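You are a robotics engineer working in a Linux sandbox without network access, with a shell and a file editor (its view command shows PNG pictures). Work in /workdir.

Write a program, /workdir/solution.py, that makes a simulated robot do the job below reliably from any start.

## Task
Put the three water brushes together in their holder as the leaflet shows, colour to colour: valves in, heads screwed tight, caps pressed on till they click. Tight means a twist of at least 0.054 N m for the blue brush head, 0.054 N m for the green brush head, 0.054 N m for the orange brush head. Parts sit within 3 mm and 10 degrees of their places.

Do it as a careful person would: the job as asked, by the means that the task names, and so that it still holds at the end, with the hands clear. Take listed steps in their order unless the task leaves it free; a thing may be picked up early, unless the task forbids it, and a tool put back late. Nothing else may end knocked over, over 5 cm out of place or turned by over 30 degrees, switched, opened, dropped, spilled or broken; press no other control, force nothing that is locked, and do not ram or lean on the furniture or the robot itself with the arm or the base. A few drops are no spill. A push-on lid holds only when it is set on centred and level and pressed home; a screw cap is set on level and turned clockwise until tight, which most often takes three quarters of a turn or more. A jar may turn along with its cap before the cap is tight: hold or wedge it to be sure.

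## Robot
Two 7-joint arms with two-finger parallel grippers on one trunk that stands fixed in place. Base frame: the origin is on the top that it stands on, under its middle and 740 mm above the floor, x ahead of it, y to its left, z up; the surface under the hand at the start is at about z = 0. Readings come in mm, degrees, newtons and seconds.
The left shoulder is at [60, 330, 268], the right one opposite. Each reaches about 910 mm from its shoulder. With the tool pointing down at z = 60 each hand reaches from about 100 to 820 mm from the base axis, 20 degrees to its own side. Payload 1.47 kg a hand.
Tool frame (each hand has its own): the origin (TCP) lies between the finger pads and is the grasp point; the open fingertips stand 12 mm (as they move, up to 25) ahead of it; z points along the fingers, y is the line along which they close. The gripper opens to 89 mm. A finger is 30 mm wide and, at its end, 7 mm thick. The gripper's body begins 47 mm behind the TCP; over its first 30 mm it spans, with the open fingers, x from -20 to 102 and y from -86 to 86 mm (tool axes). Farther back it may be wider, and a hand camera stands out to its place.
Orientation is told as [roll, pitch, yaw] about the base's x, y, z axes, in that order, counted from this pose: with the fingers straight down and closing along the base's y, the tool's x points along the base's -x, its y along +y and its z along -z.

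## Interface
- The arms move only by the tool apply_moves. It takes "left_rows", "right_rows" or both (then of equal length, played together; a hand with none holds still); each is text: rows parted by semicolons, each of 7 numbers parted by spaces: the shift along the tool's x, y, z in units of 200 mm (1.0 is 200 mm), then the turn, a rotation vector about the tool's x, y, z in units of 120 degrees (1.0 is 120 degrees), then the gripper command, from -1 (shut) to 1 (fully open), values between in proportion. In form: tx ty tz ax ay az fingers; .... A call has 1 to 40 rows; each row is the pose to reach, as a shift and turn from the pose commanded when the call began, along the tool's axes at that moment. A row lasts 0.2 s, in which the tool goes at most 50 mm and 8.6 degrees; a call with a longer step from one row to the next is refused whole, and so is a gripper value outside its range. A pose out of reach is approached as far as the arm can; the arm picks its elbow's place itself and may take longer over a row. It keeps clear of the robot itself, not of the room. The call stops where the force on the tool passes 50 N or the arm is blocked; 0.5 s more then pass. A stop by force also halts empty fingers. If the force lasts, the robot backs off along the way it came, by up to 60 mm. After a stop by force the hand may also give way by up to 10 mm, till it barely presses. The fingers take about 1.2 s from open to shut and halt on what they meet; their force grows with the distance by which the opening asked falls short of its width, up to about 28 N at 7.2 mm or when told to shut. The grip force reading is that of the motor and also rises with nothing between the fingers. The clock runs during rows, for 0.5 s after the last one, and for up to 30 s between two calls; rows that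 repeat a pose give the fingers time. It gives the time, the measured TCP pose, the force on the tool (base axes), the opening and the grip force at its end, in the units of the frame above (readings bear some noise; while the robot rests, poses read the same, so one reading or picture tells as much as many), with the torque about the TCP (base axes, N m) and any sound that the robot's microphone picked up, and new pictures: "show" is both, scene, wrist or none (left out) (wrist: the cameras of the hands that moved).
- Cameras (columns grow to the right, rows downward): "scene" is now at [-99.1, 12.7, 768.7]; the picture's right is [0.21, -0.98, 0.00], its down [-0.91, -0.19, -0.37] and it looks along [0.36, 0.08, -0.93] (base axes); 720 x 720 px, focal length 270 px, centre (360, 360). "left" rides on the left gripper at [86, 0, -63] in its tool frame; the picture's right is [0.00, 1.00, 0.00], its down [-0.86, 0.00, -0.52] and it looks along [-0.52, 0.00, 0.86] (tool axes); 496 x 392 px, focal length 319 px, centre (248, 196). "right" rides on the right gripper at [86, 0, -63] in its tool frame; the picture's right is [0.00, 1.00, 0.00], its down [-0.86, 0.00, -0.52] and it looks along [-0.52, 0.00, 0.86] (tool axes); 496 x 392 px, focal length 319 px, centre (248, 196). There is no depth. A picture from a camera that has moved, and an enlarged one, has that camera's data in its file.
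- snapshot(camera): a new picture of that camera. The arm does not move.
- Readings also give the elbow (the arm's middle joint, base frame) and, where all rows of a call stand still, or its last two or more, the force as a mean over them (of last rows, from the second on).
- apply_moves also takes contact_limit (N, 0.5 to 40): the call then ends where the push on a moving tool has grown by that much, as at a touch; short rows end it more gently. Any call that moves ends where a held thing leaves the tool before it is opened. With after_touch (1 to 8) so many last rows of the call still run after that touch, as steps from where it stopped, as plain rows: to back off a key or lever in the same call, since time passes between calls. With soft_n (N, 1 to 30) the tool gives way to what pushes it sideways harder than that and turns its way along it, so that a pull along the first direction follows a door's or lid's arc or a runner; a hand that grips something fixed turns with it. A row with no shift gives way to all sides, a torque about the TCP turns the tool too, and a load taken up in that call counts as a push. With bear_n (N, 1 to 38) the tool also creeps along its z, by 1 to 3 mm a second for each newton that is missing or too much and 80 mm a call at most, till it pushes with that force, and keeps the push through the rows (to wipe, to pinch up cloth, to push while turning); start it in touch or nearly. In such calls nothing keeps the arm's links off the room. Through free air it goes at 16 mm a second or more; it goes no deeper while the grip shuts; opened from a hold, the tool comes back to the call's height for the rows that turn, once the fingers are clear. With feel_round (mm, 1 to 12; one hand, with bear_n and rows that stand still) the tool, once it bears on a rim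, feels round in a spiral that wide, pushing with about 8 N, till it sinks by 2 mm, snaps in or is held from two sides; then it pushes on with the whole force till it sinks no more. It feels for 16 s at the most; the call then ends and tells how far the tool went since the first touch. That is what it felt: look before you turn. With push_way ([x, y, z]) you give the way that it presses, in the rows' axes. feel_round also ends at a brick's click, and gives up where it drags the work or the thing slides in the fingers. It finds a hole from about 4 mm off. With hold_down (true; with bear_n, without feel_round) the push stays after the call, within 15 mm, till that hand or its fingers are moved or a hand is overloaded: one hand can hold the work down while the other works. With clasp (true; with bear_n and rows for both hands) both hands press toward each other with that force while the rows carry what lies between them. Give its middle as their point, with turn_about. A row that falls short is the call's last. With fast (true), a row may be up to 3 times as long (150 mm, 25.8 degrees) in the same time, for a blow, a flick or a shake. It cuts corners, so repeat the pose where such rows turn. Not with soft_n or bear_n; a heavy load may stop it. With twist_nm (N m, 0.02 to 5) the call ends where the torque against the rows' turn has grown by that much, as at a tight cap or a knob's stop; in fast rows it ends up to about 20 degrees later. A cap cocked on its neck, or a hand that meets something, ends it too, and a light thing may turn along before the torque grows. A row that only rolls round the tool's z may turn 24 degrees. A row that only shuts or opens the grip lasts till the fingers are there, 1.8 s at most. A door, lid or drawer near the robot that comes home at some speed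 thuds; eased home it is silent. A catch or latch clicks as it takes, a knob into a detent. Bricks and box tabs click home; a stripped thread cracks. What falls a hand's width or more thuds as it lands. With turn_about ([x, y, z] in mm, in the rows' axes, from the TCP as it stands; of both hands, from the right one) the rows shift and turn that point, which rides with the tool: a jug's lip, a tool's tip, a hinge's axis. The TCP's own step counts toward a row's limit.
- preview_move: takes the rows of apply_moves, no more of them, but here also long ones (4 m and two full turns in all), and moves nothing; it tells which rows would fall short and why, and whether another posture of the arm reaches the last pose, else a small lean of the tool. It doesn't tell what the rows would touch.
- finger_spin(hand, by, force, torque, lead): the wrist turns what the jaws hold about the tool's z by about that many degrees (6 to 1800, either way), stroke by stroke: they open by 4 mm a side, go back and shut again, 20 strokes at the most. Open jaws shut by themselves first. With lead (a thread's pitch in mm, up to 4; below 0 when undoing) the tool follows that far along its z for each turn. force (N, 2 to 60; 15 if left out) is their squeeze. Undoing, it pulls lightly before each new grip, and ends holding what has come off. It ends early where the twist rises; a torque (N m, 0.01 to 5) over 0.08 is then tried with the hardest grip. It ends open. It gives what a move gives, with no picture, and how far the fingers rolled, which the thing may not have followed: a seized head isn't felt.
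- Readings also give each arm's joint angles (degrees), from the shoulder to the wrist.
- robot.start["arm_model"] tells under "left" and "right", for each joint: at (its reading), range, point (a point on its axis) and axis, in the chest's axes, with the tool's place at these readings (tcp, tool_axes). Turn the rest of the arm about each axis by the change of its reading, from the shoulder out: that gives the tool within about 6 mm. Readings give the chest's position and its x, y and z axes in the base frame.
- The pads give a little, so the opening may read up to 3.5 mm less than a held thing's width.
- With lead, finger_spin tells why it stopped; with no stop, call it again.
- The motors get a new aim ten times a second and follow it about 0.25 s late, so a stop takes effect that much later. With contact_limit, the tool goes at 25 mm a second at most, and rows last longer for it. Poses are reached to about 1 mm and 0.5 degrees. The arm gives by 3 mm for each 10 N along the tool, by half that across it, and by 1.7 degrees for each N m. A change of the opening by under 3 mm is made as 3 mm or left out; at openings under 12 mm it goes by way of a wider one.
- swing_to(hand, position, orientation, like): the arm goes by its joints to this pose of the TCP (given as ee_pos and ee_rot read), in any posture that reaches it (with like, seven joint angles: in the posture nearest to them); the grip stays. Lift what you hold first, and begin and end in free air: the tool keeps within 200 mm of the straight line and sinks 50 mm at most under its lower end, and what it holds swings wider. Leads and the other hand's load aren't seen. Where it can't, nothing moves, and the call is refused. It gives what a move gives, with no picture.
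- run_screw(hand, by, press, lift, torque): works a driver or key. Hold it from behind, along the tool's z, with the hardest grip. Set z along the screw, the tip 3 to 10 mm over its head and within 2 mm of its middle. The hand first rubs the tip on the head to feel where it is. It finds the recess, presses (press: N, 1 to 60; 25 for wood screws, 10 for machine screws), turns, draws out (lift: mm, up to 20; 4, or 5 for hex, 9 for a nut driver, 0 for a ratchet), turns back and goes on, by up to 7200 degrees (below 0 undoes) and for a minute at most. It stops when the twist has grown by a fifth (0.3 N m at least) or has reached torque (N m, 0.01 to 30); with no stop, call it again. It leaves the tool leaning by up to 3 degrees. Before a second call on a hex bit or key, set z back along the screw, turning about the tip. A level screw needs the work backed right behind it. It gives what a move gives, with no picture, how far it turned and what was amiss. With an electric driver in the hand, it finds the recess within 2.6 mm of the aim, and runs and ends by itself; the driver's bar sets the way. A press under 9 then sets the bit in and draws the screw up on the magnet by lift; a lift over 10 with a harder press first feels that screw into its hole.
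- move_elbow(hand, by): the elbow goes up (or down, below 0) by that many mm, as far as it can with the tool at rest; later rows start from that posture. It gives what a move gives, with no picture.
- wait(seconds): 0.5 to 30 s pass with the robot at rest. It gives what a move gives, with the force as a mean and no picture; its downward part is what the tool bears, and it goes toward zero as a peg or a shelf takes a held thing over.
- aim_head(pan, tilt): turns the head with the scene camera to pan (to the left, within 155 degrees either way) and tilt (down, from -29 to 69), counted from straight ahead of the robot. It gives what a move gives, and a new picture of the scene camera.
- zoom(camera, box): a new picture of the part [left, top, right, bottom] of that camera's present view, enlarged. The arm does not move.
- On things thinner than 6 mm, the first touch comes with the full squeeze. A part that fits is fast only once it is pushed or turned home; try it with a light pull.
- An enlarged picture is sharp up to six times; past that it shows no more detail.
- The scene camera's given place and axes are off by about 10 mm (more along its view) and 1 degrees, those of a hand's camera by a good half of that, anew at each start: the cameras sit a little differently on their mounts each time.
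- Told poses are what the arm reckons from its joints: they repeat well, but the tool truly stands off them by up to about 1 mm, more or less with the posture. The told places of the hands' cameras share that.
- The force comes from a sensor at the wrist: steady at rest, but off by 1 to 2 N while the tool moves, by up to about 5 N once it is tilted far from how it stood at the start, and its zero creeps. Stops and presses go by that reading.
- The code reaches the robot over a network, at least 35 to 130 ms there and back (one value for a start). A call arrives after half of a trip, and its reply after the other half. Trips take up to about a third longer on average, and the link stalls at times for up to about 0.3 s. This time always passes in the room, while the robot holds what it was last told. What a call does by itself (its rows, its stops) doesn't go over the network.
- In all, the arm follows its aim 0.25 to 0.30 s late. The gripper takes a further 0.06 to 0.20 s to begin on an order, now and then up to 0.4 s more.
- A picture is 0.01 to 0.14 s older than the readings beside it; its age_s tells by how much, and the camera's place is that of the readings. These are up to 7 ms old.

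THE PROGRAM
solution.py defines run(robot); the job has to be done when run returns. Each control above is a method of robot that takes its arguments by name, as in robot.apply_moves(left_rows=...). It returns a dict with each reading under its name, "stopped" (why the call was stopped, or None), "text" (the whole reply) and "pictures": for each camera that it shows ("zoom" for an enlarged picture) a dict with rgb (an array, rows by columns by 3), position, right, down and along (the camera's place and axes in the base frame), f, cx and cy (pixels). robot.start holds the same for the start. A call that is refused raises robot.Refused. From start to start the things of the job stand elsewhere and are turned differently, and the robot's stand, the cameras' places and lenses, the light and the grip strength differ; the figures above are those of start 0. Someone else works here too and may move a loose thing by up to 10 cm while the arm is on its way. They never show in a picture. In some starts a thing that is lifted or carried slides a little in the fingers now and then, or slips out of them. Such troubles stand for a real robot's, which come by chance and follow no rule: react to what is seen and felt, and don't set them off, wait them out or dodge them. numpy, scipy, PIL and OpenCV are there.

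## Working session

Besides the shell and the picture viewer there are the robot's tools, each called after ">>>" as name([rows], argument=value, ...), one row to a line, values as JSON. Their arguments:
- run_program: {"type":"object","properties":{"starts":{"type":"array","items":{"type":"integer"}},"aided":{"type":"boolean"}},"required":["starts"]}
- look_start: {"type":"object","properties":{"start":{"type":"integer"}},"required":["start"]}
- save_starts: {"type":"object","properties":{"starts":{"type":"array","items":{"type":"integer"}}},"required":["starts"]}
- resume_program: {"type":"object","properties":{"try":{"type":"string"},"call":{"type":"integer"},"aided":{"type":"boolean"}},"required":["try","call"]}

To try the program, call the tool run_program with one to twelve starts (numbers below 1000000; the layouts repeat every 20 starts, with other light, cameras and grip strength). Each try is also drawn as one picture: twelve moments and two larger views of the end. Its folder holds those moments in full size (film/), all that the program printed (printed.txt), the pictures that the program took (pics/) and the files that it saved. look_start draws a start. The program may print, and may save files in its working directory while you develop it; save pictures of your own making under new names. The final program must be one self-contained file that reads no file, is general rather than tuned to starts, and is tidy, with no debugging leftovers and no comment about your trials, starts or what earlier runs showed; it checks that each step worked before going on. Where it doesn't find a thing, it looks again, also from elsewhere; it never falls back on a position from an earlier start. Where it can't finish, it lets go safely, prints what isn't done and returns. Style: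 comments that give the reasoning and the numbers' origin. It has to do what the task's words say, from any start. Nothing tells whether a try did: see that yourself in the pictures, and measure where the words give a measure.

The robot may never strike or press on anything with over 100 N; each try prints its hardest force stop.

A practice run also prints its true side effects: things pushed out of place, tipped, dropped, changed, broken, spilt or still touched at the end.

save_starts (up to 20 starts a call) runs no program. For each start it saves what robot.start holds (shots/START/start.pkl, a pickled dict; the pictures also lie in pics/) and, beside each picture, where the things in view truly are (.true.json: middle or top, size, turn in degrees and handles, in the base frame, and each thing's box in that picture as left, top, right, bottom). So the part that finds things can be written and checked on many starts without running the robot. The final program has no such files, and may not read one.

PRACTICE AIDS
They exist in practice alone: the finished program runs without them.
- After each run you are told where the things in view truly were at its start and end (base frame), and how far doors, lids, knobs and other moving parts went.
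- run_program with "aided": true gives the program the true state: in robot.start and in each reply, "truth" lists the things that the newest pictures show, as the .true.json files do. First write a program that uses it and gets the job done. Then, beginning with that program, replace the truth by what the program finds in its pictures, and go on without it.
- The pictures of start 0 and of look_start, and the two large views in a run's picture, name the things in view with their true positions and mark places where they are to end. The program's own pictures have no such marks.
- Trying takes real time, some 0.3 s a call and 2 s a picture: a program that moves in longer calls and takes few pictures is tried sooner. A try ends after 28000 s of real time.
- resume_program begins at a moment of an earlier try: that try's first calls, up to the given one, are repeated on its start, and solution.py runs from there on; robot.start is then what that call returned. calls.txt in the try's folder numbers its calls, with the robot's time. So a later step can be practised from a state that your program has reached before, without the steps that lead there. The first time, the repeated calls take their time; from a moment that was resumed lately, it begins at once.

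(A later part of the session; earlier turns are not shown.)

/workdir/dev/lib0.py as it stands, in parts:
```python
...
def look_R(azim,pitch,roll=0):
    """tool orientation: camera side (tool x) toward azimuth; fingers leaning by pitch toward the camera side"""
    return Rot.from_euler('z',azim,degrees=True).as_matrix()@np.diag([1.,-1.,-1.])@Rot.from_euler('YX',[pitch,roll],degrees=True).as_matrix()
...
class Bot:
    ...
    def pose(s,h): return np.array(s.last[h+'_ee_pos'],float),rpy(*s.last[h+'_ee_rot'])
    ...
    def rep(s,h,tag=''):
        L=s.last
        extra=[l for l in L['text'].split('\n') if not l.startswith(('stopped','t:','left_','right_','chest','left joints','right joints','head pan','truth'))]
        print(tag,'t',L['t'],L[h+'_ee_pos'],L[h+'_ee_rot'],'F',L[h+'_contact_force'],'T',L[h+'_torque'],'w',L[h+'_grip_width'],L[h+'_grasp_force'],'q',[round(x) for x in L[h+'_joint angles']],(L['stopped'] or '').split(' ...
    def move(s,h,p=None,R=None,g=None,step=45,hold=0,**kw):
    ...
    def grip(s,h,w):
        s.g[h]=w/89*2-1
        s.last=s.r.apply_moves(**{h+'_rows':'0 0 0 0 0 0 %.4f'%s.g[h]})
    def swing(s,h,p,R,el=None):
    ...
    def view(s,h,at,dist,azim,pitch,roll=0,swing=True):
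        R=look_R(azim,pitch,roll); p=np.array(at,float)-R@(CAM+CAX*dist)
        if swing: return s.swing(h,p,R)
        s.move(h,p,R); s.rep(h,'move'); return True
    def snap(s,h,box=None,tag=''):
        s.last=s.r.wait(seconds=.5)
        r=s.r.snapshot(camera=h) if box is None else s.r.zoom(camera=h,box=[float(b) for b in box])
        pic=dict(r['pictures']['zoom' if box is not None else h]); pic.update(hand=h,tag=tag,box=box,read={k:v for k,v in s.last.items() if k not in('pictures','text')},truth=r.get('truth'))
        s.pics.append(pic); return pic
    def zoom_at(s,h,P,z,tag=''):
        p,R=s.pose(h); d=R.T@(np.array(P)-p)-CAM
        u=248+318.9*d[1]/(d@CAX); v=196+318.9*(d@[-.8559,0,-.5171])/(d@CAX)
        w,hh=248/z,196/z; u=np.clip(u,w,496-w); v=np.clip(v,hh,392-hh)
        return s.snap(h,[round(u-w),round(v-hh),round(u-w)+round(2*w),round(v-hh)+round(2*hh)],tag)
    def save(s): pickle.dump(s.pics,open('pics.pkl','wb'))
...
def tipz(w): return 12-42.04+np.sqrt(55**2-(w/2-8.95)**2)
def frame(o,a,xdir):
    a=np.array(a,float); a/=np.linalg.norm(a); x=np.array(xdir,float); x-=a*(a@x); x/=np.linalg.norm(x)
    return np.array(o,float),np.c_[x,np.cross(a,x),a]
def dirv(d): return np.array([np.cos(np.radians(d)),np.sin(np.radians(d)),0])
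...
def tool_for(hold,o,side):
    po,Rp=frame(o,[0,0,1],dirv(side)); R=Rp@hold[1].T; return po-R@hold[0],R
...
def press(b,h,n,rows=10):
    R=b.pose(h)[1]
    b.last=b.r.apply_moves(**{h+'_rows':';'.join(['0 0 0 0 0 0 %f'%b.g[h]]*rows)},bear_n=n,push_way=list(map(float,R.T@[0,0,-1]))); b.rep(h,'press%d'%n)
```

>>> resume_program(try="runs/008_start17", call=181, aided=true)

```text
start 17: the program ran to its end; ended at 412 s after 45 calls; force stops 0; side effects: blue head is still touched; picture: runs/009_start17/film.png
truly, at the start (base frame, mm): blue brush barrel middle [351.0, 346.0, 8.0], turned -81.0 degrees; flow valve middle [326.0, 238.0, 9.0], turned 10.0 degrees; green brush barrel middle [404.0, 443.0, 8.0], turned -73.0 degrees; flow valve middle [229.0, 78.0, 9.0], turned 43.0 degrees; orange brush barrel middle [322.0, 283.0, 8.0], turned -76.0 degrees; flow valve middle [177.0, 61.0, 9.0], turned 90.0 degrees; blue brush head middle [278.0, 62.0, 8.0], turned 6.0 degrees; blue brush cap middle [262.0, 200.0, 10.0], turned -53.0 degrees; green brush head middle [432.0, 251.0, 8.0], turned 36.0 degrees; green brush cap middle [437.0, 171.0, 10.0], turned 120.0 degrees; orange brush head middle [236.0, -177.0, 8.0], turned -153.0 degrees; orange brush cap middle [308.0, 164.0, 10.0], turned 107.0 degrees; water brush leaflet middle [582.0, 82.0, 133.0], turned -88.0 degrees; peg board middle [315.0, -84.0, 11.0], turned -86.0 degrees
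truly, at the end (base frame, mm): blue brush barrel middle [365.0, 198.0, 56.0], turned 169.0 degrees; flow valve middle [366.0, 199.0, 104.0], turned 21.0 degrees; green brush barrel middle [365.0, 140.0, 56.0], turned -180.0 degrees; flow valve middle [364.0, 82.0, 104.0], turned -8.0 degrees; orange brush barrel middle [365.0, 82.0, 56.0], turned -180.0 degrees; flow valve middle [365.0, 140.0, 104.0], turned 96.0 degrees; blue brush head middle [365.0, 198.0, 120.0], turned 73.0 degrees; blue brush cap middle [262.0, 200.0, 10.0], turned -53.0 degrees; green brush cap middle [437.0, 171.0, 10.0], turned 120.0 degrees; orange brush head middle [236.0, -177.0, 8.0], turned -153.0 degrees; orange brush cap middle [308.0, 164.0, 10.0], turned 107.0 degrees; water brush leaflet middle [582.0, 82.0, 133.0], turned -88.0 degrees; peg board middle [315.0, -84.0, 11.0], turned -86.0 degrees
```

```bash
cd /workdir && ls runs && cut -c1-420 runs/009_start17/log.txt
```

```text
002_start1
003_start17
004_start17
005_start17
006_start17
007_start17
008_start17
009_start17
['stopped', 'text', 't', 'left_ee_pos', 'left_ee_rot', 'left_contact_force', 'left_mean force', 'left_torque', 'left_grip_width', 'left_grasp_force', 'left_joint angles', 'left_elbow', 'right_ee_pos', 'right_ee_rot', 'right_contact_force', 'right_mean force', 'right_torque', 'right_grip_width', 'right_grasp_force', 'right_joint angles', 'right_elbow', 'chest position', 'chest axes', 'fingers rolled', 'strokes', 'trut
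 t 363.4 [365.0, 197.6, 128.4] [0.1, -0.2, 119.9] F [0.1, -0.4, -0.2] T [0.05, 0.01, 0.0] w 31.2 0.0 q [62, 32, -2, 89, 2, 58, 119]  []
 t 365.0 [365.1, 197.5, 128.4] [0.1, -0.2, 120.0] F [0.0, -0.6, -0.3] T [0.09, 0.0, 0.0] w 31.2 0.0 q [62, 32, -2, 89, 2, 58, 119]  []
 t 366.2 [365.1, 197.5, 128.4] [0.1, -0.2, 120.0] F [0.1, -0.6, 0.2] T [0.09, 0.01, 0.0] w 19.5 26.3 q [62, 32, -2, 89, 2, 58, 119]  []
0 123.0 [0.04, 0.02, 0.0] [0.2, -0.3, 0.1] [365.1, 197.5, 128.4] None [(83.0, [365.0, 198.0, 120.0])]
1 125.7 [0.01, 0.0, 0.0] [0.0, -0.2, 0.1] [365.1, 197.5, 128.4] None [(86.0, [365.0, 198.0, 120.0])]
2 129.1 [0.03, 0.0, 0.01] [0.1, -0.1, 0.1] [365.0, 197.6, 128.4] None [(89.0, [365.0, 198.0, 120.0])]
3 125.9 [0.05, 0.02, 0.01] [0.2, -0.5, 0.0] [365.1, 197.5, 128.4] None [(86.0, [365.0, 198.0, 120.0])]
4 123.0 [0.03, 0.02, 0.0] [0.0, -0.2, -0.4] [365.0, 197.5, 128.4] None [(83.0, [365.0, 198.0, 120.0])]
5 120.3 [0.09, 0.0, 0.0] [0.1, -0.6, -0.2] [365.0, 197.5, 128.4] None [(80.0, [365.0, 198.0, 120.0])]
6 117.1 [0.09, 0.03, 0.07] [0.3, -0.3, 0.1] [365.0, 197.5, 128.4] None [(78.0, [365.0, 198.0, 120.0])]
7 114.0 [0.01, 0.01, 0.12] [0.2, -0.2, 0.0] [365.1, 197.4, 128.4] None [(76.0, [365.0, 198.0, 120.0])]
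8 111.5 [0.09, -0.02, 0.17] [0.1, -0.2, -0.2] [365.0, 197.6, 128.4] None [(75.0, [365.0, 198.0, 120.0])]
9 108.4 [0.08, -0.02, 0.24] [0.1, 0.1, 0.0] [364.9, 197.7, 128.4] None [(73.0, [365.0, 198.0, 120.0])]
10 105.7 [0.05, 0.04, 0.31] [0.4, -0.4, 0.2] [365.0, 197.6, 128.4] None [(73.0, [365.0, 198.0, 120.0])]
11 102.6 [0.04, 0.01, 0.34] [0.1, -0.4, 0.0] [365.0, 197.6, 128.4] None [(72.0, [365.0, 198.0, 120.0])]
12 99.5 [0.06, -0.01, 0.31] [0.1, -0.1, -0.2] [364.9, 197.7, 128.4] None [(73.0, [365.0, 198.0, 120.0])]
13 96.5 [0.03, 0.01, 0.27] [0.3, 0.4, -0.2] [364.9, 197.8, 128.3] None [(73.0, [365.0, 198.0, 120.0])]
14 93.7 [0.04, -0.02, 0.25] [-0.1, -0.4, 0.0] [364.9, 197.7, 128.3] None [(73.0, [365.0, 198.0, 120.0])]
15 90.3 [0.08, -0.01, 0.21] [0.1, -0.4, -0.1] [364.9, 197.8, 128.3] None [(74.0, [365.0, 198.0, 120.0])]
16 87.2 [0.05, -0.05, 0.18] [-0.3, -0.3, 0.0] [364.9, 197.8, 128.3] None [(75.0, [365.0, 198.0, 120.0])]
17 84.2 [0.07, -0.02, 0.14] [-0.1, -0.4, -0.2] [364.9, 197.7, 128.3] None [(75.0, [365.0, 198.0, 120.0])]
18 81.0 [0.03, -0.01, 0.07] [-0.1, -0.2, 0.0] [364.8, 197.7, 128.3] None [(77.0, [365.0, 198.0, 120.0])]
19 78.2 [0.06, -0.02, 0.12] [0.0, -0.2, -0.1] [364.8, 197.8, 128.3] None [(76.0, [365.0, 198.0, 120.0])]
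20 75.2 [0.07, -0.01, 0.18] [-0.1, -0.4, 0.0] [364.8, 197.7, 128.3] None [(74.0, [365.0, 198.0, 120.0])]
21 72.4 [0.1, 0.0, 0.24] [0.1, -0.6, 0.1] [364.8, 197.7, 128.3] None [(73.0, [365.0, 198.0, 120.0])]
22 69.7 [0.07, -0.03, 0.32] [0.2, -0.3, -0.2] [364.7, 197.8, 128.3] None [(73.0, [365.0, 198.0, 120.0])]
23 66.6 [0.05, -0.05, 0.33] [-0.1, -0.4, 0.1] [364.8, 197.8, 128.3] None [(72.0, [365.0, 198.0, 120.0])]
24 63.5 [0.02, -0.03, 0.31] [-0.3, -0.1, 0.2] [364.8, 197.8, 128.3] None [(73.0, [365.0, 198.0, 120.0])]
25 55.3 [0.05, -0.01, 0.21] [-0.9, -0.7, 0.2] [364.6, 197.7, 128.3] None [(74.0, [365.0, 198.0, 120.0])]
26 47.4 [0.0, 0.07, 0.11] [-1.5, -0.2, -0.1] [364.5, 197.5, 128.5] None [(76.0, [365.0, 198.0, 120.0])]
27 39.3 [-0.05, 0.04, 0.16] [-1.5, -1.5, 0.7] [364.3, 197.8, 128.4] None [(75.0, [365.0, 198.0, 120.0])]
28 31.7 [0.04, 0.12, 0.31] [-2.8, -2.2, 0.7] [363.9, 197.8, 128.5] None [(73.0, [365.0, 198.0, 120.0])]
29 30.7 [0.04, 0.08, 0.31] [-3.0, -1.5, 0.0] [364.1, 197.9, 128.5] None [(73.0, [365.0, 198.0, 120.0])]
30 30.7 [0.03, 0.09, 0.31] [-2.8, -1.5, -0.3] [364.1, 197.9, 128.5] None [(73.0, [365.0, 198.0, 120.0])]
31 30.7 [0.04, 0.1, 0.31] [-2.8, -1.6, 0.0] [364.1, 197.9, 128.5] None [(73.0, [365.0, 198.0, 120.0])]
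32 30.7 [0.03, 0.07, 0.3] [-2.9, -1.5, 0.0] [364.1, 197.9, 128.5] None [(73.0, [365.0, 198.0, 120.0])]
33 30.7 [0.07, 0.06, 0.3] [-3.0, -1.7, 0.1] [364.1, 197.9, 128.5] None [(73.0, [365.0, 198.0, 120.0])]
34 30.7 [0.06, 0.06, 0.3] [-3.0, -1.6, 0.1] [364.1, 197.9, 128.5] None [(73.0, [365.0, 198.0, 120.0])]
35 30.7 [0.03, 0.07, 0.3] [-3.0, -1.4, 0.1] [364.1, 197.9, 128.5] None [(73.0, [365.0, 198.0, 120.0])]
36 30.7 [0.05, 0.05, 0.3] [-3.0, -1.5, -0.1] [364.1, 197.9, 128.5] None [(73.0, [365.0, 198.0, 120.0])]
37 30.7 [0.05, 0.06, 0.3] [-3.0, -1.6, -0.1] [364.1, 197.9, 128.5] None [(73.0, [365.0, 198.0, 120.0])]
38 30.7 [0.03, 0.07, 0.3] [-2.9, -1.4, 0.0] [364.1, 197.9, 128.5] None [(73.0, [365.0, 198.0, 120.0])]
39 30.7 [0.06, 0.09, 0.3] [-2.8, -1.6, 0.1] [364.1, 197.9, 128.5] None [(73.0, [365.0, 198.0, 120.0])]
[{'name': 'blue brush barrel', 'centre': [365.0, 198.0, 56.0], 'size': [15.0, 15.0, 97.0], 'yaw': 169.0, 'tilt': 0, 'foot_top_z': [7.0, 104.0]}, {'name': 'flow valve', 'centre': [366.0, 199.0, 104.0], 'size': [12.0, 12.0, 18.0], 'yaw': 21.0, 'tilt': 0, 'foot_top_z': [95.0, 113.0]}, {'name': 'green brush barrel', 'centre': [365.0, 140.0, 56.0], 'size': [15.0, 15.0, 97.0], 'yaw': -180.0, 'tilt': 0, 'foot_top_z': [7.0, 
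```

```bash
cd /workdir
cat > dev/e7.py <<'EOF'
def run(robot):
    b=Bot(robot); h='right'
    p,R=b.pose(h); b.move(h,p+[0,0,120]); b.rep(h); b.rep('left')
    b.swing(h,[300,-200,300],look_R(60,0))
    b.view('left',[290,185,10],260,200,31); b.snap('left'); b.zoom_at('left',[262,200,10],4); b.zoom_at('left',[308,164,10],4); b.save()
EOF
cat dev/kin.py dev/lib0.py dev/e7.py > solution.py; cat dev/show.py; tail -5 runs/008_start17/calls.txt; sed -n 176,184p runs/008_start17/calls.txt | cut -c1-200
```

```text
import sys,pickle,os,numpy as np,cv2
from PIL import Image
P=pickle.load(open(sys.argv[1]+'/pics.pkl','rb')); cols=int(sys.argv[2]); idx=eval(sys.argv[3]) if len(sys.argv)>3 else range(len(P))
sc=float(os.environ.get('SC','1'))
ims=[]
for i in idx:
    im=cv2.resize(P[i]['rgb'],(int(496*sc),int(392*sc)),interpolation=cv2.INTER_AREA).copy(); cv2.putText(im,f"{i} {P[i].get('tag','')}",(3,14),0,.5,(255,255,0),1); ims.append(im)
while len(ims)%cols: ims.append(ims[0]*0)
Image.fromarray(np.vstack([np.hstack(ims[i:i+cols]) for i in range(0,len(ims),cols)])).save('/workdir/pics/m.png')
224 551.3 s zoom
225 552.5 s apply_moves
226 553.5 s apply_moves
227 554.6 s wait
228 554.7 s zoom
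176 313.6 s wait
177 313.7 s zoom
178 348.9 s finger_spin
179 350.0 s wait
180 350.0 s zoom
181 362.6 s finger_spin
182 363.7 s wait
183 363.7 s zoom
184 365.1 s apply_moves
```

>>> resume_program(try="runs/008_start17", call=181, aided=true)

```text
start 17: the program ran to its end; ended at 376 s after 9 calls; force stops 0; side effects: none; picture: runs/010_start17/film.png
truly, at the start (base frame, mm): blue brush barrel middle [351.0, 346.0, 8.0], turned -81.0 degrees; flow valve middle [326.0, 238.0, 9.0], turned 10.0 degrees; green brush barrel middle [404.0, 443.0, 8.0], turned -73.0 degrees; flow valve middle [229.0, 78.0, 9.0], turned 43.0 degrees; orange brush barrel middle [322.0, 283.0, 8.0], turned -76.0 degrees; flow valve middle [177.0, 61.0, 9.0], turned 90.0 degrees; blue brush head middle [278.0, 62.0, 8.0], turned 6.0 degrees; blue brush cap middle [262.0, 200.0, 10.0], turned -53.0 degrees; green brush head middle [432.0, 251.0, 8.0], turned 36.0 degrees; green brush cap middle [437.0, 171.0, 10.0], turned 120.0 degrees; orange brush head middle [236.0, -177.0, 8.0], turned -153.0 degrees; orange brush cap middle [308.0, 164.0, 10.0], turned 107.0 degrees; water brush leaflet middle [582.0, 82.0, 133.0], turned -88.0 degrees; peg board middle [315.0, -84.0, 11.0], turned -86.0 degrees
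truly, at the end (base frame, mm): blue brush barrel middle [365.0, 198.0, 56.0], turned 175.0 degrees; green brush barrel middle [365.0, 140.0, 56.0], turned -180.0 degrees; flow valve middle [364.0, 82.0, 104.0], turned -8.0 degrees; orange brush barrel middle [365.0, 82.0, 56.0], turned -180.0 degrees; flow valve middle [365.0, 140.0, 104.0], turned 96.0 degrees; blue brush head middle [365.0, 198.0, 120.0], turned 80.0 degrees; blue brush cap middle [262.0, 200.0, 10.0], turned -53.0 degrees; green brush head middle [432.0, 251.0, 8.0], turned 36.0 degrees; green brush cap middle [437.0, 171.0, 10.0], turned 120.0 degrees; orange brush head middle [236.0, -177.0, 8.0], turned -153.0 degrees; orange brush cap middle [308.0, 164.0, 10.0], turned 107.0 degrees; water brush leaflet middle [582.0, 82.0, 133.0], turned -88.0 degrees; peg board middle [315.0, -84.0, 11.0], turned -86.0 degrees; palette disc middle [385.0, -378.0, 18.0], turned -90.0 degrees
```

```bash
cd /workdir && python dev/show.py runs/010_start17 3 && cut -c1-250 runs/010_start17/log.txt
```

```text
['stopped', 'text', 't', 'left_ee_pos', 'left_ee_rot', 'left_contact_force', 'left_mean force', 'left_torque', 'left_grip_width', 'left_grasp_force', 'left_joint angles', 'left_elbow', 'right_ee_pos', 'right_ee_rot', 'right_contact_force', 'right_mea
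 t 363.8 [364.6, 197.2, 248.1] [0.1, -0.2, 127.1] F [0.1, -0.5, -0.3] T [0.07, 0.02, 0.0] w 31.2 0.0 q [60, 28, -1, 77, 1, 76, 113]  []
 t 363.8 [340.7, 335.1, 211.2] [-0.1, -40.1, -79.8] F [0.1, -0.3, 0.5] T [0.09, 0.04, 0.0] w 29.9 0.0 q [-30, -30, 0, 152, 38, 77, 54]  []
   wanted [ 29. -41.  -1. 140.  -0.  81. -31.] 0.0
swing t 367.5 [300.0, -200.0, 299.4] [0.0, 0.2, -119.9] F [-0.1, -0.5, -0.3] T [0.08, -0.01, 0.01] w 31.2 0.0 q [29, -41, -1, 140, 0, 81, -31]  []
   wanted [  13.   -8.    1.  135.   17.   80. -154.] 0.0
swing t 372.5 [328.1, 198.7, 171.6] [0.1, 30.9, 19.9] F [-0.1, -0.2, 0.5] T [0.05, -0.03, -0.01] w 29.9 0.0 q [13, -8, 1, 136, 17, 80, -154]  []
```

View /workdir/pics/m.png

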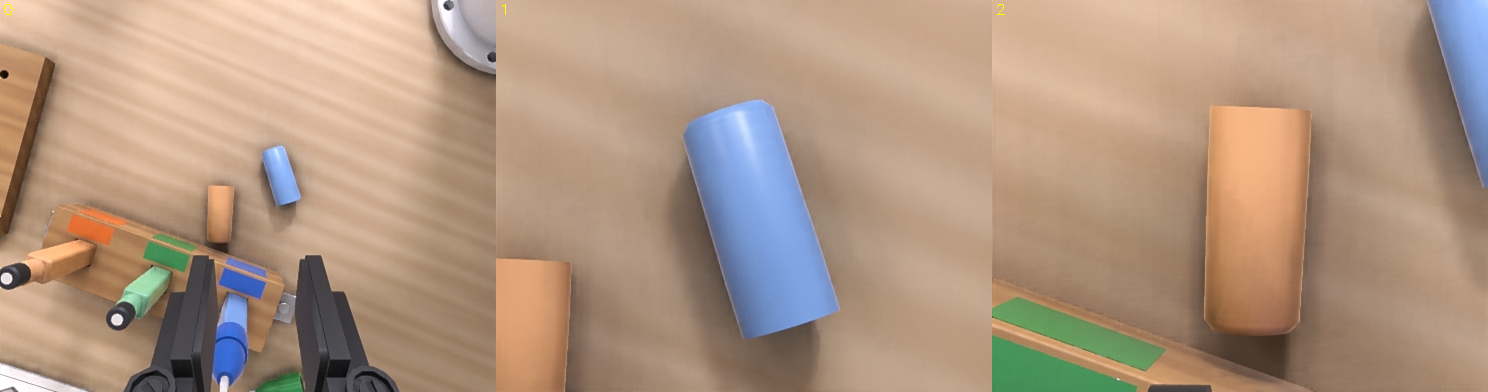

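```bash
cd /workdir && cat > dev/e8.py <<'EOF'
def tr(b,n):
    print([ (t['name'],t['centre'],t['tilt']) for t in b.pics[-1]['truth'] if n in t['name']])
def run(robot):
    b=Bot(robot); h='left'
    az=-143; tau=45; w=20.4
    c=np.array([262,200,10.2]); a=dirv(az); o=c-a*22.5; G=o+a*30
    R=look_R(az+180,tau); t=np.radians(tau)
    zl=1+tipz(w)*np.cos(t)+15.5*np.sin(t)-3*(np.sin(t)+np.cos(t)-1)
    xs=np.linspace(-40,40,161); p=np.array([0,0,zl]); pts=(np.outer(xs,a)+[0,0,G[2]]-p)@R
    m=(np.abs(pts[:,0])<15.5)&(pts[:,2]<tipz(w)); p=G-a*xs[m].mean(); p[2]=zl; print('chord',np.ptp(xs[m]))
    b.grip(h,w+14); b.swing(h,p+[0,0,90],R); b.snap(h,tag='above'); b.move(h,p+[0,0,15],R); b.snap(h,tag='15'); b.move(h,p,R,contact_limit=6); b.rep(h,'down')
    b.grip(h,0); b.rep(h,'grip'); p,R=b.pose(h); b.snap(h,tag='gripped')
    po,Rp=frame(o,a,[0,0,1]); hold=R.T@(po-p),R.T@Rp
    b.move(h,p+[0,0,200]); b.rep(h,'lift'); b.snap(h,tag='lifted'); tr(b,'blue brush cap')
    p,R=tool_for(hold,[365,198,165],120)
    b.swing(h,p+[0,0,30],R); b.move(h,p,R); b.rep(h,'over'); b.snap(h,tag='over'); tr(b,'blue')
    b.view('right',[365,198,140],270,-150,-35); b.zoom_at('right',[365,198,150],2.5,'side')
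    b.move(h,p-[0,0,22],R,contact_limit=5); b.rep(h,'d1'); b.snap(h,tag='d1')
    b.move(h,p-[0,0,60],R,contact_limit=5); b.rep(h,'d2'); b.snap(h,tag='d2'); b.zoom_at('right',[365,198,130],3,'side'); tr(b,'blue')
    b.grip(h,w+14); b.zoom_at('right',[365,198,130],3,'released'); tr(b,'blue')
    p,R=b.pose(h); b.move(h,p+[0,0,80]); b.grip(h,0)
    R=look_R(120,0); b.move(h,[365,198,215],R); b.rep(h,'top')
    b.move(h,[365,198,175],R,contact_limit=3); b.rep(h,'touch'); b.zoom_at('right',[365,198,140],3,'touch')
    for n in (5,10,15,20,25,30,36):
        press(b,h,n); b.zoom_at('right',[365,198,130],3,'p%d'%n); tr(b,'blue brush cap')
    p,R=b.pose(h); b.move(h,p+[0,0,40]); b.zoom_at('right',[365,198,130],3,'end'); tr(b,'blue')
    b.save()
EOF
cat dev/kin.py dev/lib0.py dev/e8.py > solution.py
```

```text
(no output)
```

>>> resume_program(try="runs/010_start17", call=190, aided=true)

```text
start 17: the program ran to its end; ended at 447 s after 62 calls; force stops 0; side effects: none; picture: runs/011_start17/film.png
truly, at the start (base frame, mm): blue brush barrel middle [351.0, 346.0, 8.0], turned -81.0 degrees; flow valve middle [326.0, 238.0, 9.0], turned 10.0 degrees; green brush barrel middle [404.0, 443.0, 8.0], turned -73.0 degrees; flow valve middle [229.0, 78.0, 9.0], turned 43.0 degrees; orange brush barrel middle [322.0, 283.0, 8.0], turned -76.0 degrees; flow valve middle [177.0, 61.0, 9.0], turned 90.0 degrees; blue brush head middle [278.0, 62.0, 8.0], turned 6.0 degrees; blue brush cap middle [262.0, 200.0, 10.0], turned -53.0 degrees; green brush head middle [432.0, 251.0, 8.0], turned 36.0 degrees; green brush cap middle [437.0, 171.0, 10.0], turned 120.0 degrees; orange brush head middle [236.0, -177.0, 8.0], turned -153.0 degrees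; orange brush cap middle [308.0, 164.0, 10.0], turned 107.0 degrees; water brush leaflet middle [582.0, 82.0, 133.0], turned -88.0 degrees; peg board middle [315.0, -84.0, 11.0], turned -86.0 degrees
truly, at the end (base frame, mm): blue brush barrel middle [365.0, 198.0, 56.0], turned -180.0 degrees; green brush barrel middle [365.0, 140.0, 56.0], turned -180.0 degrees; flow valve middle [364.0, 82.0, 104.0], turned -8.0 degrees; orange brush barrel middle [365.0, 82.0, 56.0], turned -180.0 degrees; flow valve middle [365.0, 140.0, 104.0], turned 96.0 degrees; blue brush head middle [365.0, 198.0, 120.0], turned 85.0 degrees; blue brush cap middle [365.0, 198.0, 133.0], turned 26.0 degrees; green brush head middle [432.0, 251.0, 8.0], turned 36.0 degrees; green brush cap middle [437.0, 171.0, 10.0], turned 120.0 degrees; orange brush head middle [236.0, -177.0, 8.0], turned -153.0 degrees; orange brush cap middle [308.0, 164.0, 10.0], turned 107.0 degrees; water brush leaflet middle [582.0, 82.0, 133.0], turned -88.0 degrees; peg board middle [315.0, -84.0, 11.0], turned -86.0 degrees
```

```bash
cd /workdir && SC=0.75 python dev/show.py runs/011_start17 5 && cut -c1-300 runs/011_start17/log.txt | tail -n +2
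```

```text
chord 20.5
   wanted [ 28. -41.  51. 171. -16.  51. 116.] 0.0
swing t 383.1 [250.5, 191.9, 118.2] [-0.2, 45.0, -143.3] F [-0.2, 0.2, 0.3] T [-0.03, 0.01, -0.02] w 34.1 0.2 q [28, -42, 52, 172, -15, 51, 115]  []
down t 388.0 [250.5, 190.7, 28.7] [-0.2, 45.1, -143.3] F [-0.2, 0.7, 0.4] T [-0.09, 0.02, -0.07] w 34.1 0.1 q [2, -6, 68, 167, -56, 46, 157]  []
grip t 389.4 [250.5, 190.7, 28.7] [-0.2, 45.1, -143.3] F [0.0, 0.5, 0.9] T [-0.06, 0.04, -0.03] w 20.8 27.3 q [2, -6, 68, 167, -56, 46, 157]  []
lift t 392.2 [249.8, 191.1, 228.8] [-0.1, 45.1, -143.2] F [-0.4, 0.0, 0.3] T [-0.02, -0.01, -0.02] w 20.8 26.7 q [41, -52, 32, 162, -21, 73, 105]  []
[('blue brush cap', [262.0, 201.0, 210.0], 90)]
   wanted [  1. -52.   0. 168.  52.  50.  90.] 0.0
swing t 395.7 [356.4, 214.6, 232.4] [0.0, -44.7, -60.2] F [0.0, 0.0, 0.3] T [0.05, 0.04, 0.0] w 20.8 27.2 q [0, -52, 0, 168, 52, 51, 90]  []
over t 396.7 [355.8, 214.3, 202.2] [0.7, -44.9, -60.7] F [0.1, 0.0, 0.3] T [0.04, 0.05, 0.0] w 20.8 26.3 q [3, -49, 0, 171, 57, 45, 85]  []
[('blue brush barrel', [365.0, 198.0, 56.0], 0), ('blue brush head', [365.0, 198.0, 120.0], 0), ('blue brush cap', [365.0, 198.0, 186.0], 0)]
   wanted [  75.  -10.    1.  134.  -42.   37. -105.] 0.0
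swing t 400.2 [243.1, 128.2, 247.1] [-0.3, -35.1, 30.1] F [-0.6, 0.4, 0.3] T [-0.05, -0.09, -0.06] w 31.2 0.0 q [72, -10, 3, 134, -41, 37, -105]  []
d1 t 402.8 [356.7, 214.1, 180.3] [0.6, -44.7, -60.6] F [0.1, -0.2, 0.8] T [0.1, 0.07, 0.01] w 20.8 26.9 q [5, -45, 0, 172, 61, 41, 80]  []
d2 t 406.1 [357.4, 213.9, 153.0] [-0.3, -45.0, -60.0] F [0.1, -0.1, 1.3] T [0.1, 0.07, 0.0] w 20.8 26.6 q [8, -38, -2, 173, 68, 37, 72] stopped in row 1 (left hand): the force on the tool changed by as much as was asked []
[('blue brush barrel', [365.0, 198.0, 56.0], 0), ('blue brush head', [364.0, 198.0, 120.0], 0), ('blue brush cap', [365.0, 197.0, 137.0], 0)]
[('blue brush barrel', [365.0, 198.0, 56.0], 0), ('blue brush head', [365.0, 198.0, 120.0], 0), ('blue brush cap', [365.0, 198.0, 134.0], 0)]
top t 415.0 [364.9, 197.7, 214.9] [-0.2, 0.1, -59.9] F [0.0, 0.0, 0.6] T [0.0, 0.02, 0.01] w 0.0 21.8 q [-13, -31, 32, 144, 18, 65, 128]  []
touch t 417.4 [365.1, 197.9, 181.0] [-0.2, -0.1, -59.9] F [0.1, -0.1, 2.0] T [0.02, 0.04, 0.01] w 0.0 21.1 q [-13, -29, 34, 147, 19, 58, 128] stopped in row 1 (left hand): the force on the tool changed by as much as was asked []
press5 t 421.1 [365.6, 197.7, 180.8] [0.1, -0.3, -59.9] F [-0.1, -0.3, 4.7] T [0.06, 0.03, 0.01] w 0.0 20.9 q [-13, -29, 34, 148, 19, 58, 128]  []
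[('blue brush cap', [366.0, 198.0, 134.0], 0)]
press10 t 424.9 [367.2, 197.9, 180.6] [0.3, -0.4, -59.9] F [-0.2, 0.1, 9.7] T [0.04, 0.07, 0.0] w 0.0 21.0 q [-13, -29, 34, 148, 19, 58, 128]  []
[('blue brush cap', [367.0, 198.0, 134.0], 1)]
press15 t 428.7 [368.4, 196.9, 180.3] [0.4, -0.5, -59.9] F [-0.5, 0.3, 14.9] T [0.09, 0.07, 0.01] w 0.0 21.3 q [-13, -28, 34, 148, 19, 57, 128]  []
[('blue brush cap', [369.0, 197.0, 133.0], 1)]
press20 t 432.4 [368.9, 196.9, 179.2] [0.6, -0.5, -59.9] F [-1.0, 0.8, 20.5] T [0.17, 0.12, 0.01] w 0.0 20.9 q [-13, -28, 35, 148, 19, 57, 128]  ['heard: snap']
[('blue brush cap', [369.0, 197.0, 132.0], 2)]
press25 t 436.2 [369.4, 197.2, 179.1] [0.7, -0.6, -59.9] F [-1.3, 1.0, 25.4] T [0.2, 0.14, 0.0] w 0.0 21.0 q [-13, -28, 35, 148, 19, 57, 128]  []
[('blue brush cap', [369.0, 197.0, 132.0], 2)]
press30 t 439.9 [370.7, 197.1, 179.0] [0.9, -0.5, -59.9] F [-2.0, 1.5, 28.9] T [0.24, 0.16, 0.0] w 0.0 21.0 q [-13, -28, 35, 148, 18, 56, 128]  []
[('blue brush cap', [370.0, 197.0, 132.0], 3)]
press36 t 443.7 [371.6, 196.9, 178.7] [1.1, -0.6, -59.9] F [-2.6, 2.1, 36.6] T [0.36, 0.24, 0.0] w 0.0 21.5 q [-13, -28, 35, 148, 18, 56, 128]  []
[('blue brush cap', [371.0, 197.0, 132.0], 3)]
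[('blue brush barrel', [365.0, 198.0, 56.0], 0), ('blue brush head', [365.0, 198.0, 120.0], 0), ('blue brush cap', [365.0, 198.0, 133.0], 0)]
```

View /workdir/pics/m.png

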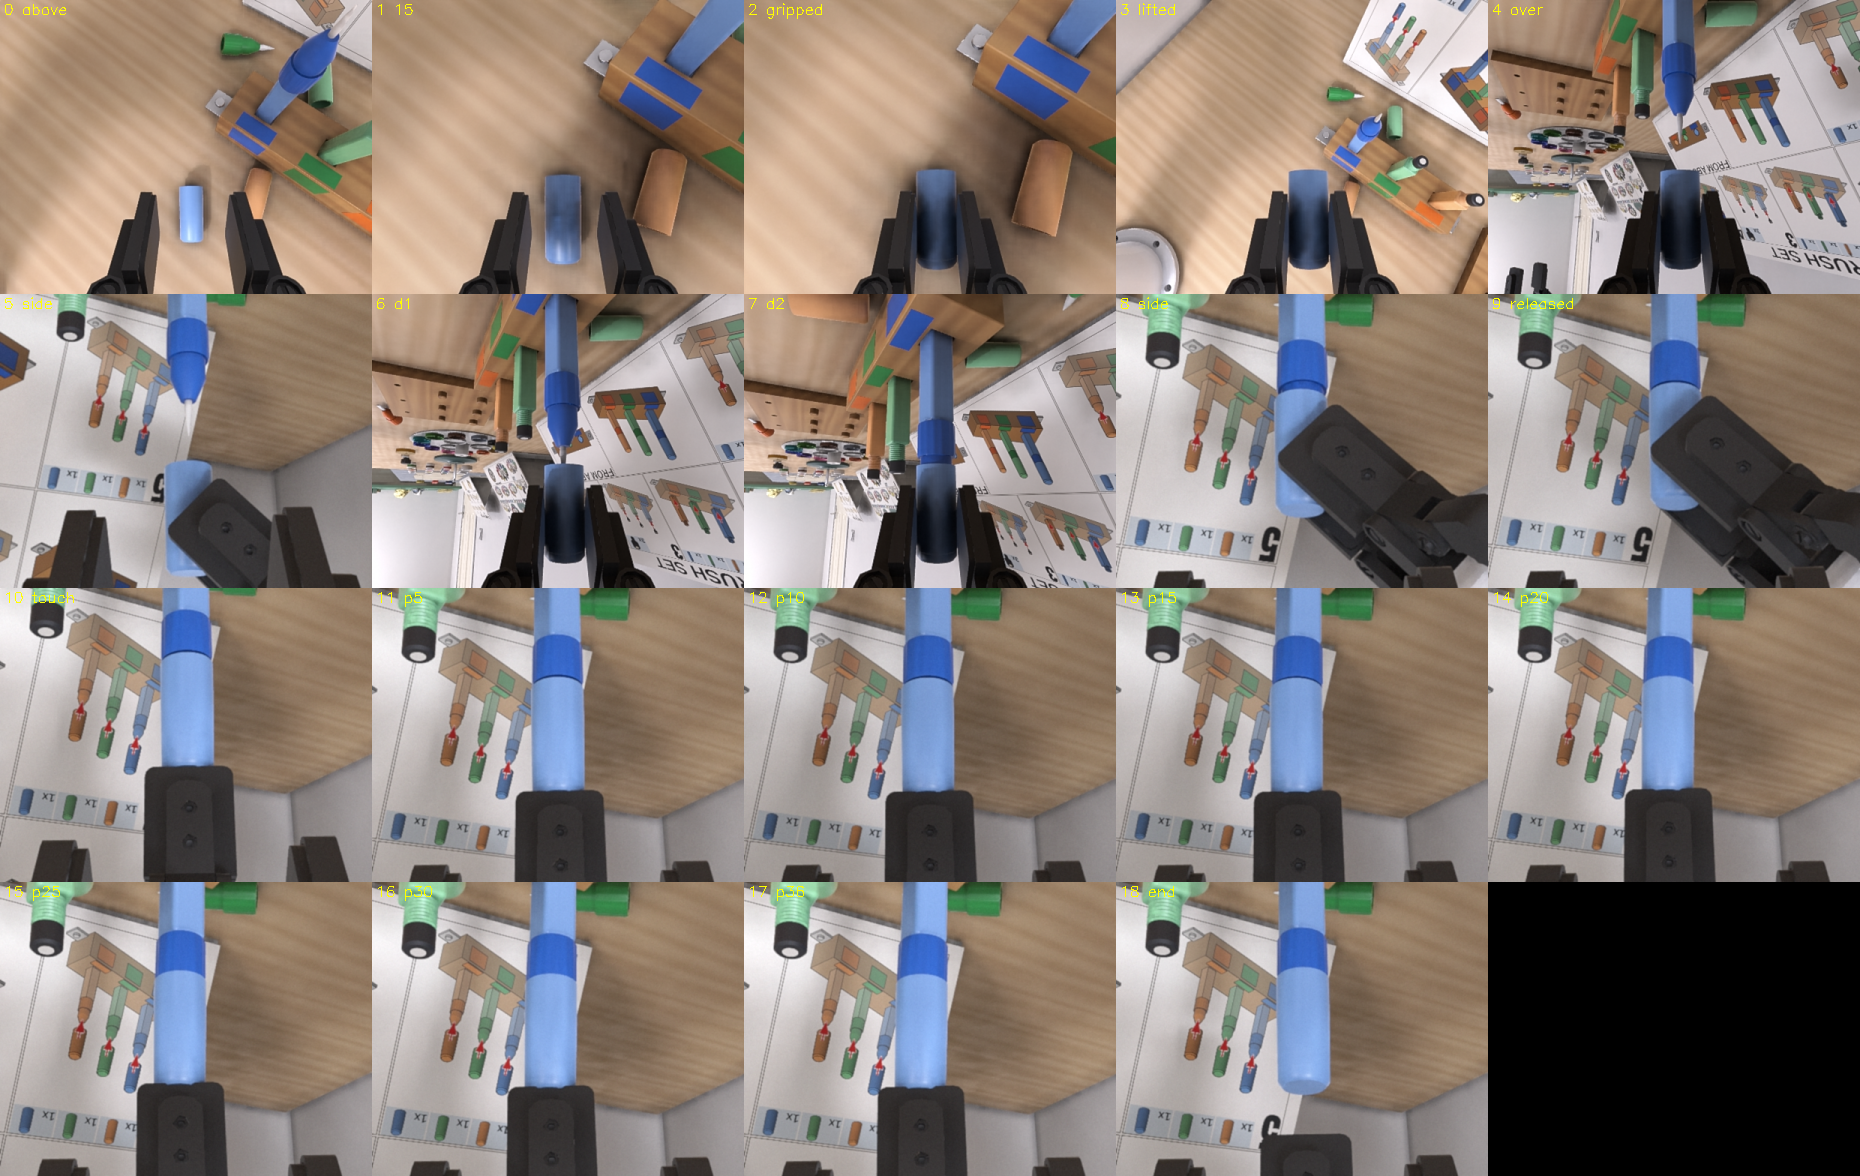

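```bash
cd /workdir
cat dev/fing.py dev/ba.py; ls runs/011_start17 runs/011_start17/pics | head -60; cat runs/011_start17/pics/$(ls runs/011_start17/pics | grep json | tail -1) | head -c 900; df -h /workdir /tmp | cat; free -g | cat
```

```text
import sys; sys.path.insert(0,'dev')
from ba import *
CAMP=np.array([86,0,-63.]); ang=np.arcsin(.5171); CAMR=np.array([[0,1,0],[-np.cos(ang),0,-np.sin(ang)],[-np.sin(ang),0,np.cos(ang)]]).T
def tip(w): return 12-42.04+np.sqrt(55**2-(w/2-8.95)**2)
def fmodel(w,a):
    P=[];T=[];K=[]
    for s in(-1,1):
        y=w/2; t=tip(w)
        for k,(A,B,n) in enumerate((((10,y+a[5],t-a[0]),(-10,y+a[5],t-a[0]),12),((-a[1],y+a[5],t-6),(-a[1],y+a[5],t-22),12),((a[3],y+a[2],t-17),(a[3],y+a[2],t-5),12),((a[3]-1,y+6,t-a[4]),(a[3]-1,y+3,t-a[4]),3))):
            A=np.array(A)*[1,s,1];B=np.array(B)*[1,s,1]
            P.append(np.linspace(A,B,n)); T.append(np.tile((B-A)*s/np.linalg.norm(B-A),(n,1))); K+=[k]*n
    return np.vstack(P),np.vstack(T),np.array(K)
def tproj(X,c,fs=0):
    o=CAMP+CAMR@c[:3]; M=CAMR@Rot.from_rotvec(c[3:6],degrees=True).as_matrix(); d=(X-o)@M
    return d[:,:2]/d[:,2:]*318.9*(1+fs)+[247.5,195.5]
A0=np.array([1,14.5,7,15.5,1,0.])
def fmeasure(rgb,w,a,c=None):
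    P,T,K=fmodel(w,a); g=rgb.astype('f4').mean(-1)
    first=c is None
    if first: c=np.zeros(6)
    for L in((40,30,15,8,4,3) if first else (3,3)):
        u=tproj(P,c); t=tproj(P+T*.1,c)-u; t/=np.linalg.norm(t,axis=1)[:,None]; n=np.c_[t[:,1],-t[:,0]]*-1
        s=np.arange(-L-2,L+2.01,.25); Q=u[:,None]+n[:,None]*s[:,None]
        pr=map_coordinates(g,[Q[...,1],Q[...,0]],order=1,mode='nearest')
        if L>5: pr=np.clip(pr,55,110)
        d=gaussian_filter1d(pr,2.5,axis=1,order=1,mode='nearest')
        i=np.clip(d.argmax(1),1,len(s)-2); r=np.arange(len(u)); x,y,z=d[r,i-1],d[r,i],d[r,i+1]
        off=s[i]+.25*np.clip(.5*(x-z)/(x-2*y+z-1e-9),-1,1); m=u+n*off[:,None]; ok=(y>1.5)&(m[:,1]<389)
        r=least_squares(lambda c:np.r_[((tproj(P,c)-m)*n).sum(1)[ok],c*np.array([.1,.1,.1,1,1,1])*L/30],c,loss='soft_l1',f_scale=L/10); c=r.x
    return m,n,ok,c
if __name__=='__main__':
    D=[]
    for s in range(20):
        d=pickle.load(open(f'shots/{s}/start.pkl','rb'))
        for h in('left','right'): D.append((d['pictures'][h]['rgb'],88.8))
    a=A0; C=[None]*40
    for it in range(3):
        Ms=[fmeasure(im,w,a,c) for (im,w),c in zip(D,C)]
        def res(x,fit=True):
            P,T,K=fmodel(88.8,x[:6]); out=[((tproj(P,x[6+6*i:12+6*i])-m)*n).sum(1)[ok] for i,(m,n,ok,c) in enumerate(Ms)]
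            return np.concatenate(out+[x[6:]*np.tile([.03,.03,.03,.3,.3,.3],40),(x[:6]-A0)*.3]) if fit else out
        x=least_squares(res,np.r_[a,np.ravel([m[3] for m in Ms])],loss='soft_l1',f_scale=.3,max_nfev=15,x_scale='jac').x
        a=x[:6]; C=x[6:].reshape(-1,6); print(a)
    print(np.c_[C,[np.median(np.abs(r)) for r in res(x,False)],[m[2].sum() for m in Ms]][:16]); print(C.mean(0),C.std(0)); print(C[34:36])
    from PIL import Image
    ims=[]
    for i in(0,7):
        im=cv2.resize(D[i][0][240:],None,fx=3,fy=3,interpolation=cv2.INTER_CUBIC); P,T,K=fmodel(88.8,a)
        for u in tproj(P,C[i]): cv2.circle(im,(int((u[0]+.5)*3),int((u[1]-239.5)*3)),2,(255,0,0),-1)
        ims.append(im)
    Image.fromarray(np.vstack(ims)).save('pics/m.png')
import sys; sys.path.insert(0,'dev')
from kin import *
import pickle,cv2
from scipy.ndimage import map_coordinates, gaussian_filter1d
from scipy.optimize import least_squares
np.set_printoptions(precision=3,suppress=True,linewidth=170)
def told(p): 
    M=np.array([p['right'],p['down'],p['along']]).T
    return np.array(p['position'],float),Rot.from_matrix(M).as_matrix()
def proj(p,X,c=np.zeros(6),fs=0,k1=0,pp=(0,0)):
    o,M=told(p); o=o+M@c[:3]; M=M@Rot.from_rotvec(c[3:6],degrees=True).as_matrix()
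    d=(X-o)@M; n=d[:,:2]/d[:,2:]; n=n*(1+k1*(n**2).sum(1,keepdims=True))+np.array(pp)/319
    return n*p['f']*(1+fs)+[p['cx']-.5,p['cy']-.5]
def rect(cx,cy,hx,hy,z,n=6):
    t=np.linspace(-.7,.7,n); o=np.ones(n); P=[];D=[]
    for sx,sy in((1,0),(-1,0),(0,1),(0,-1)):
        P.append(np.c_[cx+hx*(sx*o if sx else t),cy+hy*(sy*o if sy else t),z*o]); D.append(np.c_[sx*o,sy*o,0*o])
    return np.vstack(P),np.vstack(D)
def holder(g):
    sp,pw,ph,po,so,fz,fh,fx=g; P=[];D=[];K=[]
    for k in(-1,0,1):
        a,b=rect(-po,k*sp,ph/2,pw/2,0); P+=[a];D+=[b];K+=[0]*len(a)
        a,b=rect(0,k*sp,so/2,so/2,0,4); P+=[a];D+=[b];K+=[1]*len(a)
        a,b=rect(-fz,k*sp,fh/2,pw/2,-fx); P+=[a[:,::-1]];D+=[b[:,::-1]];K+=[2]*len(a)
    return np.vstack(P),np.vstack(D),np.array(K)
def place(P,h): return P@Rot.from_euler('z',h[3],degrees=True).as_matrix().T+h[:3]
def edges(p,u,n,L):
    s=np.arange(-L,L+.01,.25); Q=u[:,None]+n[:,None]*s[:,None]; im=p['rgb'].astype('f4')
    t=np.c_[-n[:,1],n[:,0]]
    pr=np.mean([np.stack([map_coordinates(im[...,c],[Q[...,1]+k*t[:,1:],Q[...,0]+k*t[:,:1]],order=1) for c in range(3)],-1) for k in(-1,0,1)],0)
    g=np.linalg.norm(gaussian_filter1d(pr,2.5,axis=1,order=1,mode='nearest'),axis=-1)
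    i=np.clip(g.argmax(1),1,len(s)-2); r=np.arange(len(u)); a,b,c=g[r,i-1],g[r,i],g[r,i+1]
    off=s[i]+.25*np.clip(.5*(a-c)/(a-2*b+c-1e-9),-1,1)
    ok=(b>1)&(np.abs(off)<L-.5)&(u>4).all(1)&(u<[492,388]).all(1)
    return off,ok
def coarse(p,h):
    xs=np.arange(h[0]-60,h[0]+60,.5); ys=np.arange(h[1]-130,h[1]+130,.5); X,Y=np.meshgrid(xs,ys,indexing='ij')
    u=proj(p,np.c_[X.ravel(),Y.ravel(),np.full(X.size,h[2])]).reshape(*X.shape,2).astype('f4')
    im=np.log(cv2.remap(p['rgb'],u[...,0],u[...,1],1,borderMode=cv2.BORDER_REPLICATE).astype('f4')+10)
    B=np.clip(im[...,2]-im[...,0]+.2,0,.6); G=np.clip(im[...,1]-im[...,0]+.1,0,.3)*2-B*.5; V=-im.mean(-1)
    bx=lambda a,w,hh: cv2.blur(a,(int(w*2),int(hh*2)))
    sh=lambda a,dx,dy: np.roll(a,(-int(dx*2),-int(dy*2)),(0,1))
    S=sh(bx(B,32,13),-17.5,58)+sh(bx(G,32,13),-17.5,0)+.3*sum(sh(bx(V,16,16),0,k*58) for k in(-1,0,1))
    S[:70]=-99;S[-70:]=-99;S[:,:200]=-99;S[:,-200:]=-99
    i,j=np.unravel_index(S.argmax(),S.shape); return np.array([xs[i],ys[j],h[2],h[3]])
G0=np.array([58,32,13,17.5,16,18,28,25.5])
def measure(p,h0):
    hh=coarse(p,h0); P,D,K=holder(G0); o,M=told(p)
    x=np.r_[hh[:3],0,0,hh[3]]
    f=lambda x,P: P@Rot.from_euler('xyz',x[3:],degrees=True).as_matrix().T+x[:3]
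    for L in(6,4,3,2.5,2.5):
        u=proj(p,f(x,P)); 
        T=np.where((K==2)[:,None],np.cross(D,[1,0,0]),np.cross(D,[0,0,1])); t=proj(p,f(x,P+T*.1))-u; t/=np.linalg.norm(t,axis=1)[:,None]; n=np.c_[-t[:,1],t[:,0]]
        off,ok=edges(p,u,n,L); ok&=(K<2)|((o[0]<hh[0]-60)&(L<3))
        m=u+n*off[:,None]
        r=least_squares(lambda x:((proj(p,f(x,P))-m)*n).sum(1)[ok&(K<2)],x,loss='cauchy',f_scale=L/8); x=r.x
    return m,n,ok,x,r.fun
if __name__=='__main__':
    Ps=[p for p in pickle.load(open(sys.argv[1]+'/pics.pkl','rb')) if p['tag']=='hold']
    h0=np.array(eval(sys.argv[2]),float); Ms=[]
    for p in Ps:
        m,n,ok,x,r=measure(p,h0); Ms.append((m,n,ok)); print(p['hand'],x,ok.sum(),np.median(np.abs(r)))
    for name,fr,pv in(('cam6',0,0),('cam6+f+k',1,0),('+perview',1,1)):
        def res(x,fit=True):
            P,D,K=holder(x[:8]); W=place(P,x[8:12]); out=[]
            for i,(p,(m,n,ok)) in enumerate(zip(Ps,Ms)):
                c=x[12:20] if p['hand']=='left' else x[20:28]; d=x[28+6*i:34+6*i]*pv
                cc=c[:6]+d
                out.append(((proj(p,W,cc,c[6]*fr/100,c[7]*fr/100)-m)*n).sum(1)[ok])
            if not fit: return out
            return np.concatenate(out+[x[28:]*np.tile([.3,.3,.3,2,2,2],len(Ps)),x[18:20]*.01,x[26:28]*.01])
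        x=np.r_[G0,h0,np.zeros(16+6*len(Ps))]
        x=least_squares(res,x,loss='soft_l1',f_scale=.5,max_nfev=30).x
        x=least_squares(res,x,loss='cauchy',f_scale=.4,max_nfev=30).x
        print(name,'\ng',x[:8],'h',x[8:12],'\nL',x[12:20],'\nR',x[20:28],'\n',np.array([np.median(np.abs(r)) for r in res(x,False)]))
        if pv: print(x[28:].reshape(-1,6))
runs/011_start17:
calls.txt
film
film.png
log.txt
pics
pics.pkl
printed.txt
solution.py

runs/011_start17/pics:
231_zoom.json
231_zoom.png
235_left.json
235_left.png
238_left.json
238_left.png
242_left.json
242_left.png
246_left.json
246_left.png
250_left.json
250_left.png
253_zoom.json
253_zoom.png
256_left.json
256_left.png
259_left.json
259_left.png
261_zoom.json
261_zoom.png
264_zoom.json
264_zoom.png
271_zoom.json
271_zoom.png
274_zoom.json
274_zoom.png
277_zoom.json
277_zoom.png
280_zoom.json
280_zoom.png
283_zoom.json
283_zoom.png
287_zoom.json
287_zoom.png
290_zoom.json
290_zoom.png
293_zoom.json
293_zoom.png
296_zoom.json
296_zoom.png
{"position": [150.9, 75.4, 249.9], "right": [-0.4987, 0.8669, -0.0036], "down": [0.3487, 0.2044, 0.9147], "along": [0.7936, 0.4548, -0.4043], "f": 954.4, "cx": 246.5, "cy": 227.4, "age_s": 0.042}Filesystem      Size  Used Avail Use% Mounted on
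/dev/vda        252G  1.6G   80G   2% /
/dev/vda        252G  1.6G   80G   2% /
               total        used        free      shared  buff/cache   available
Mem:               3           0           3           0           0           3
Swap:              0           0           0
```

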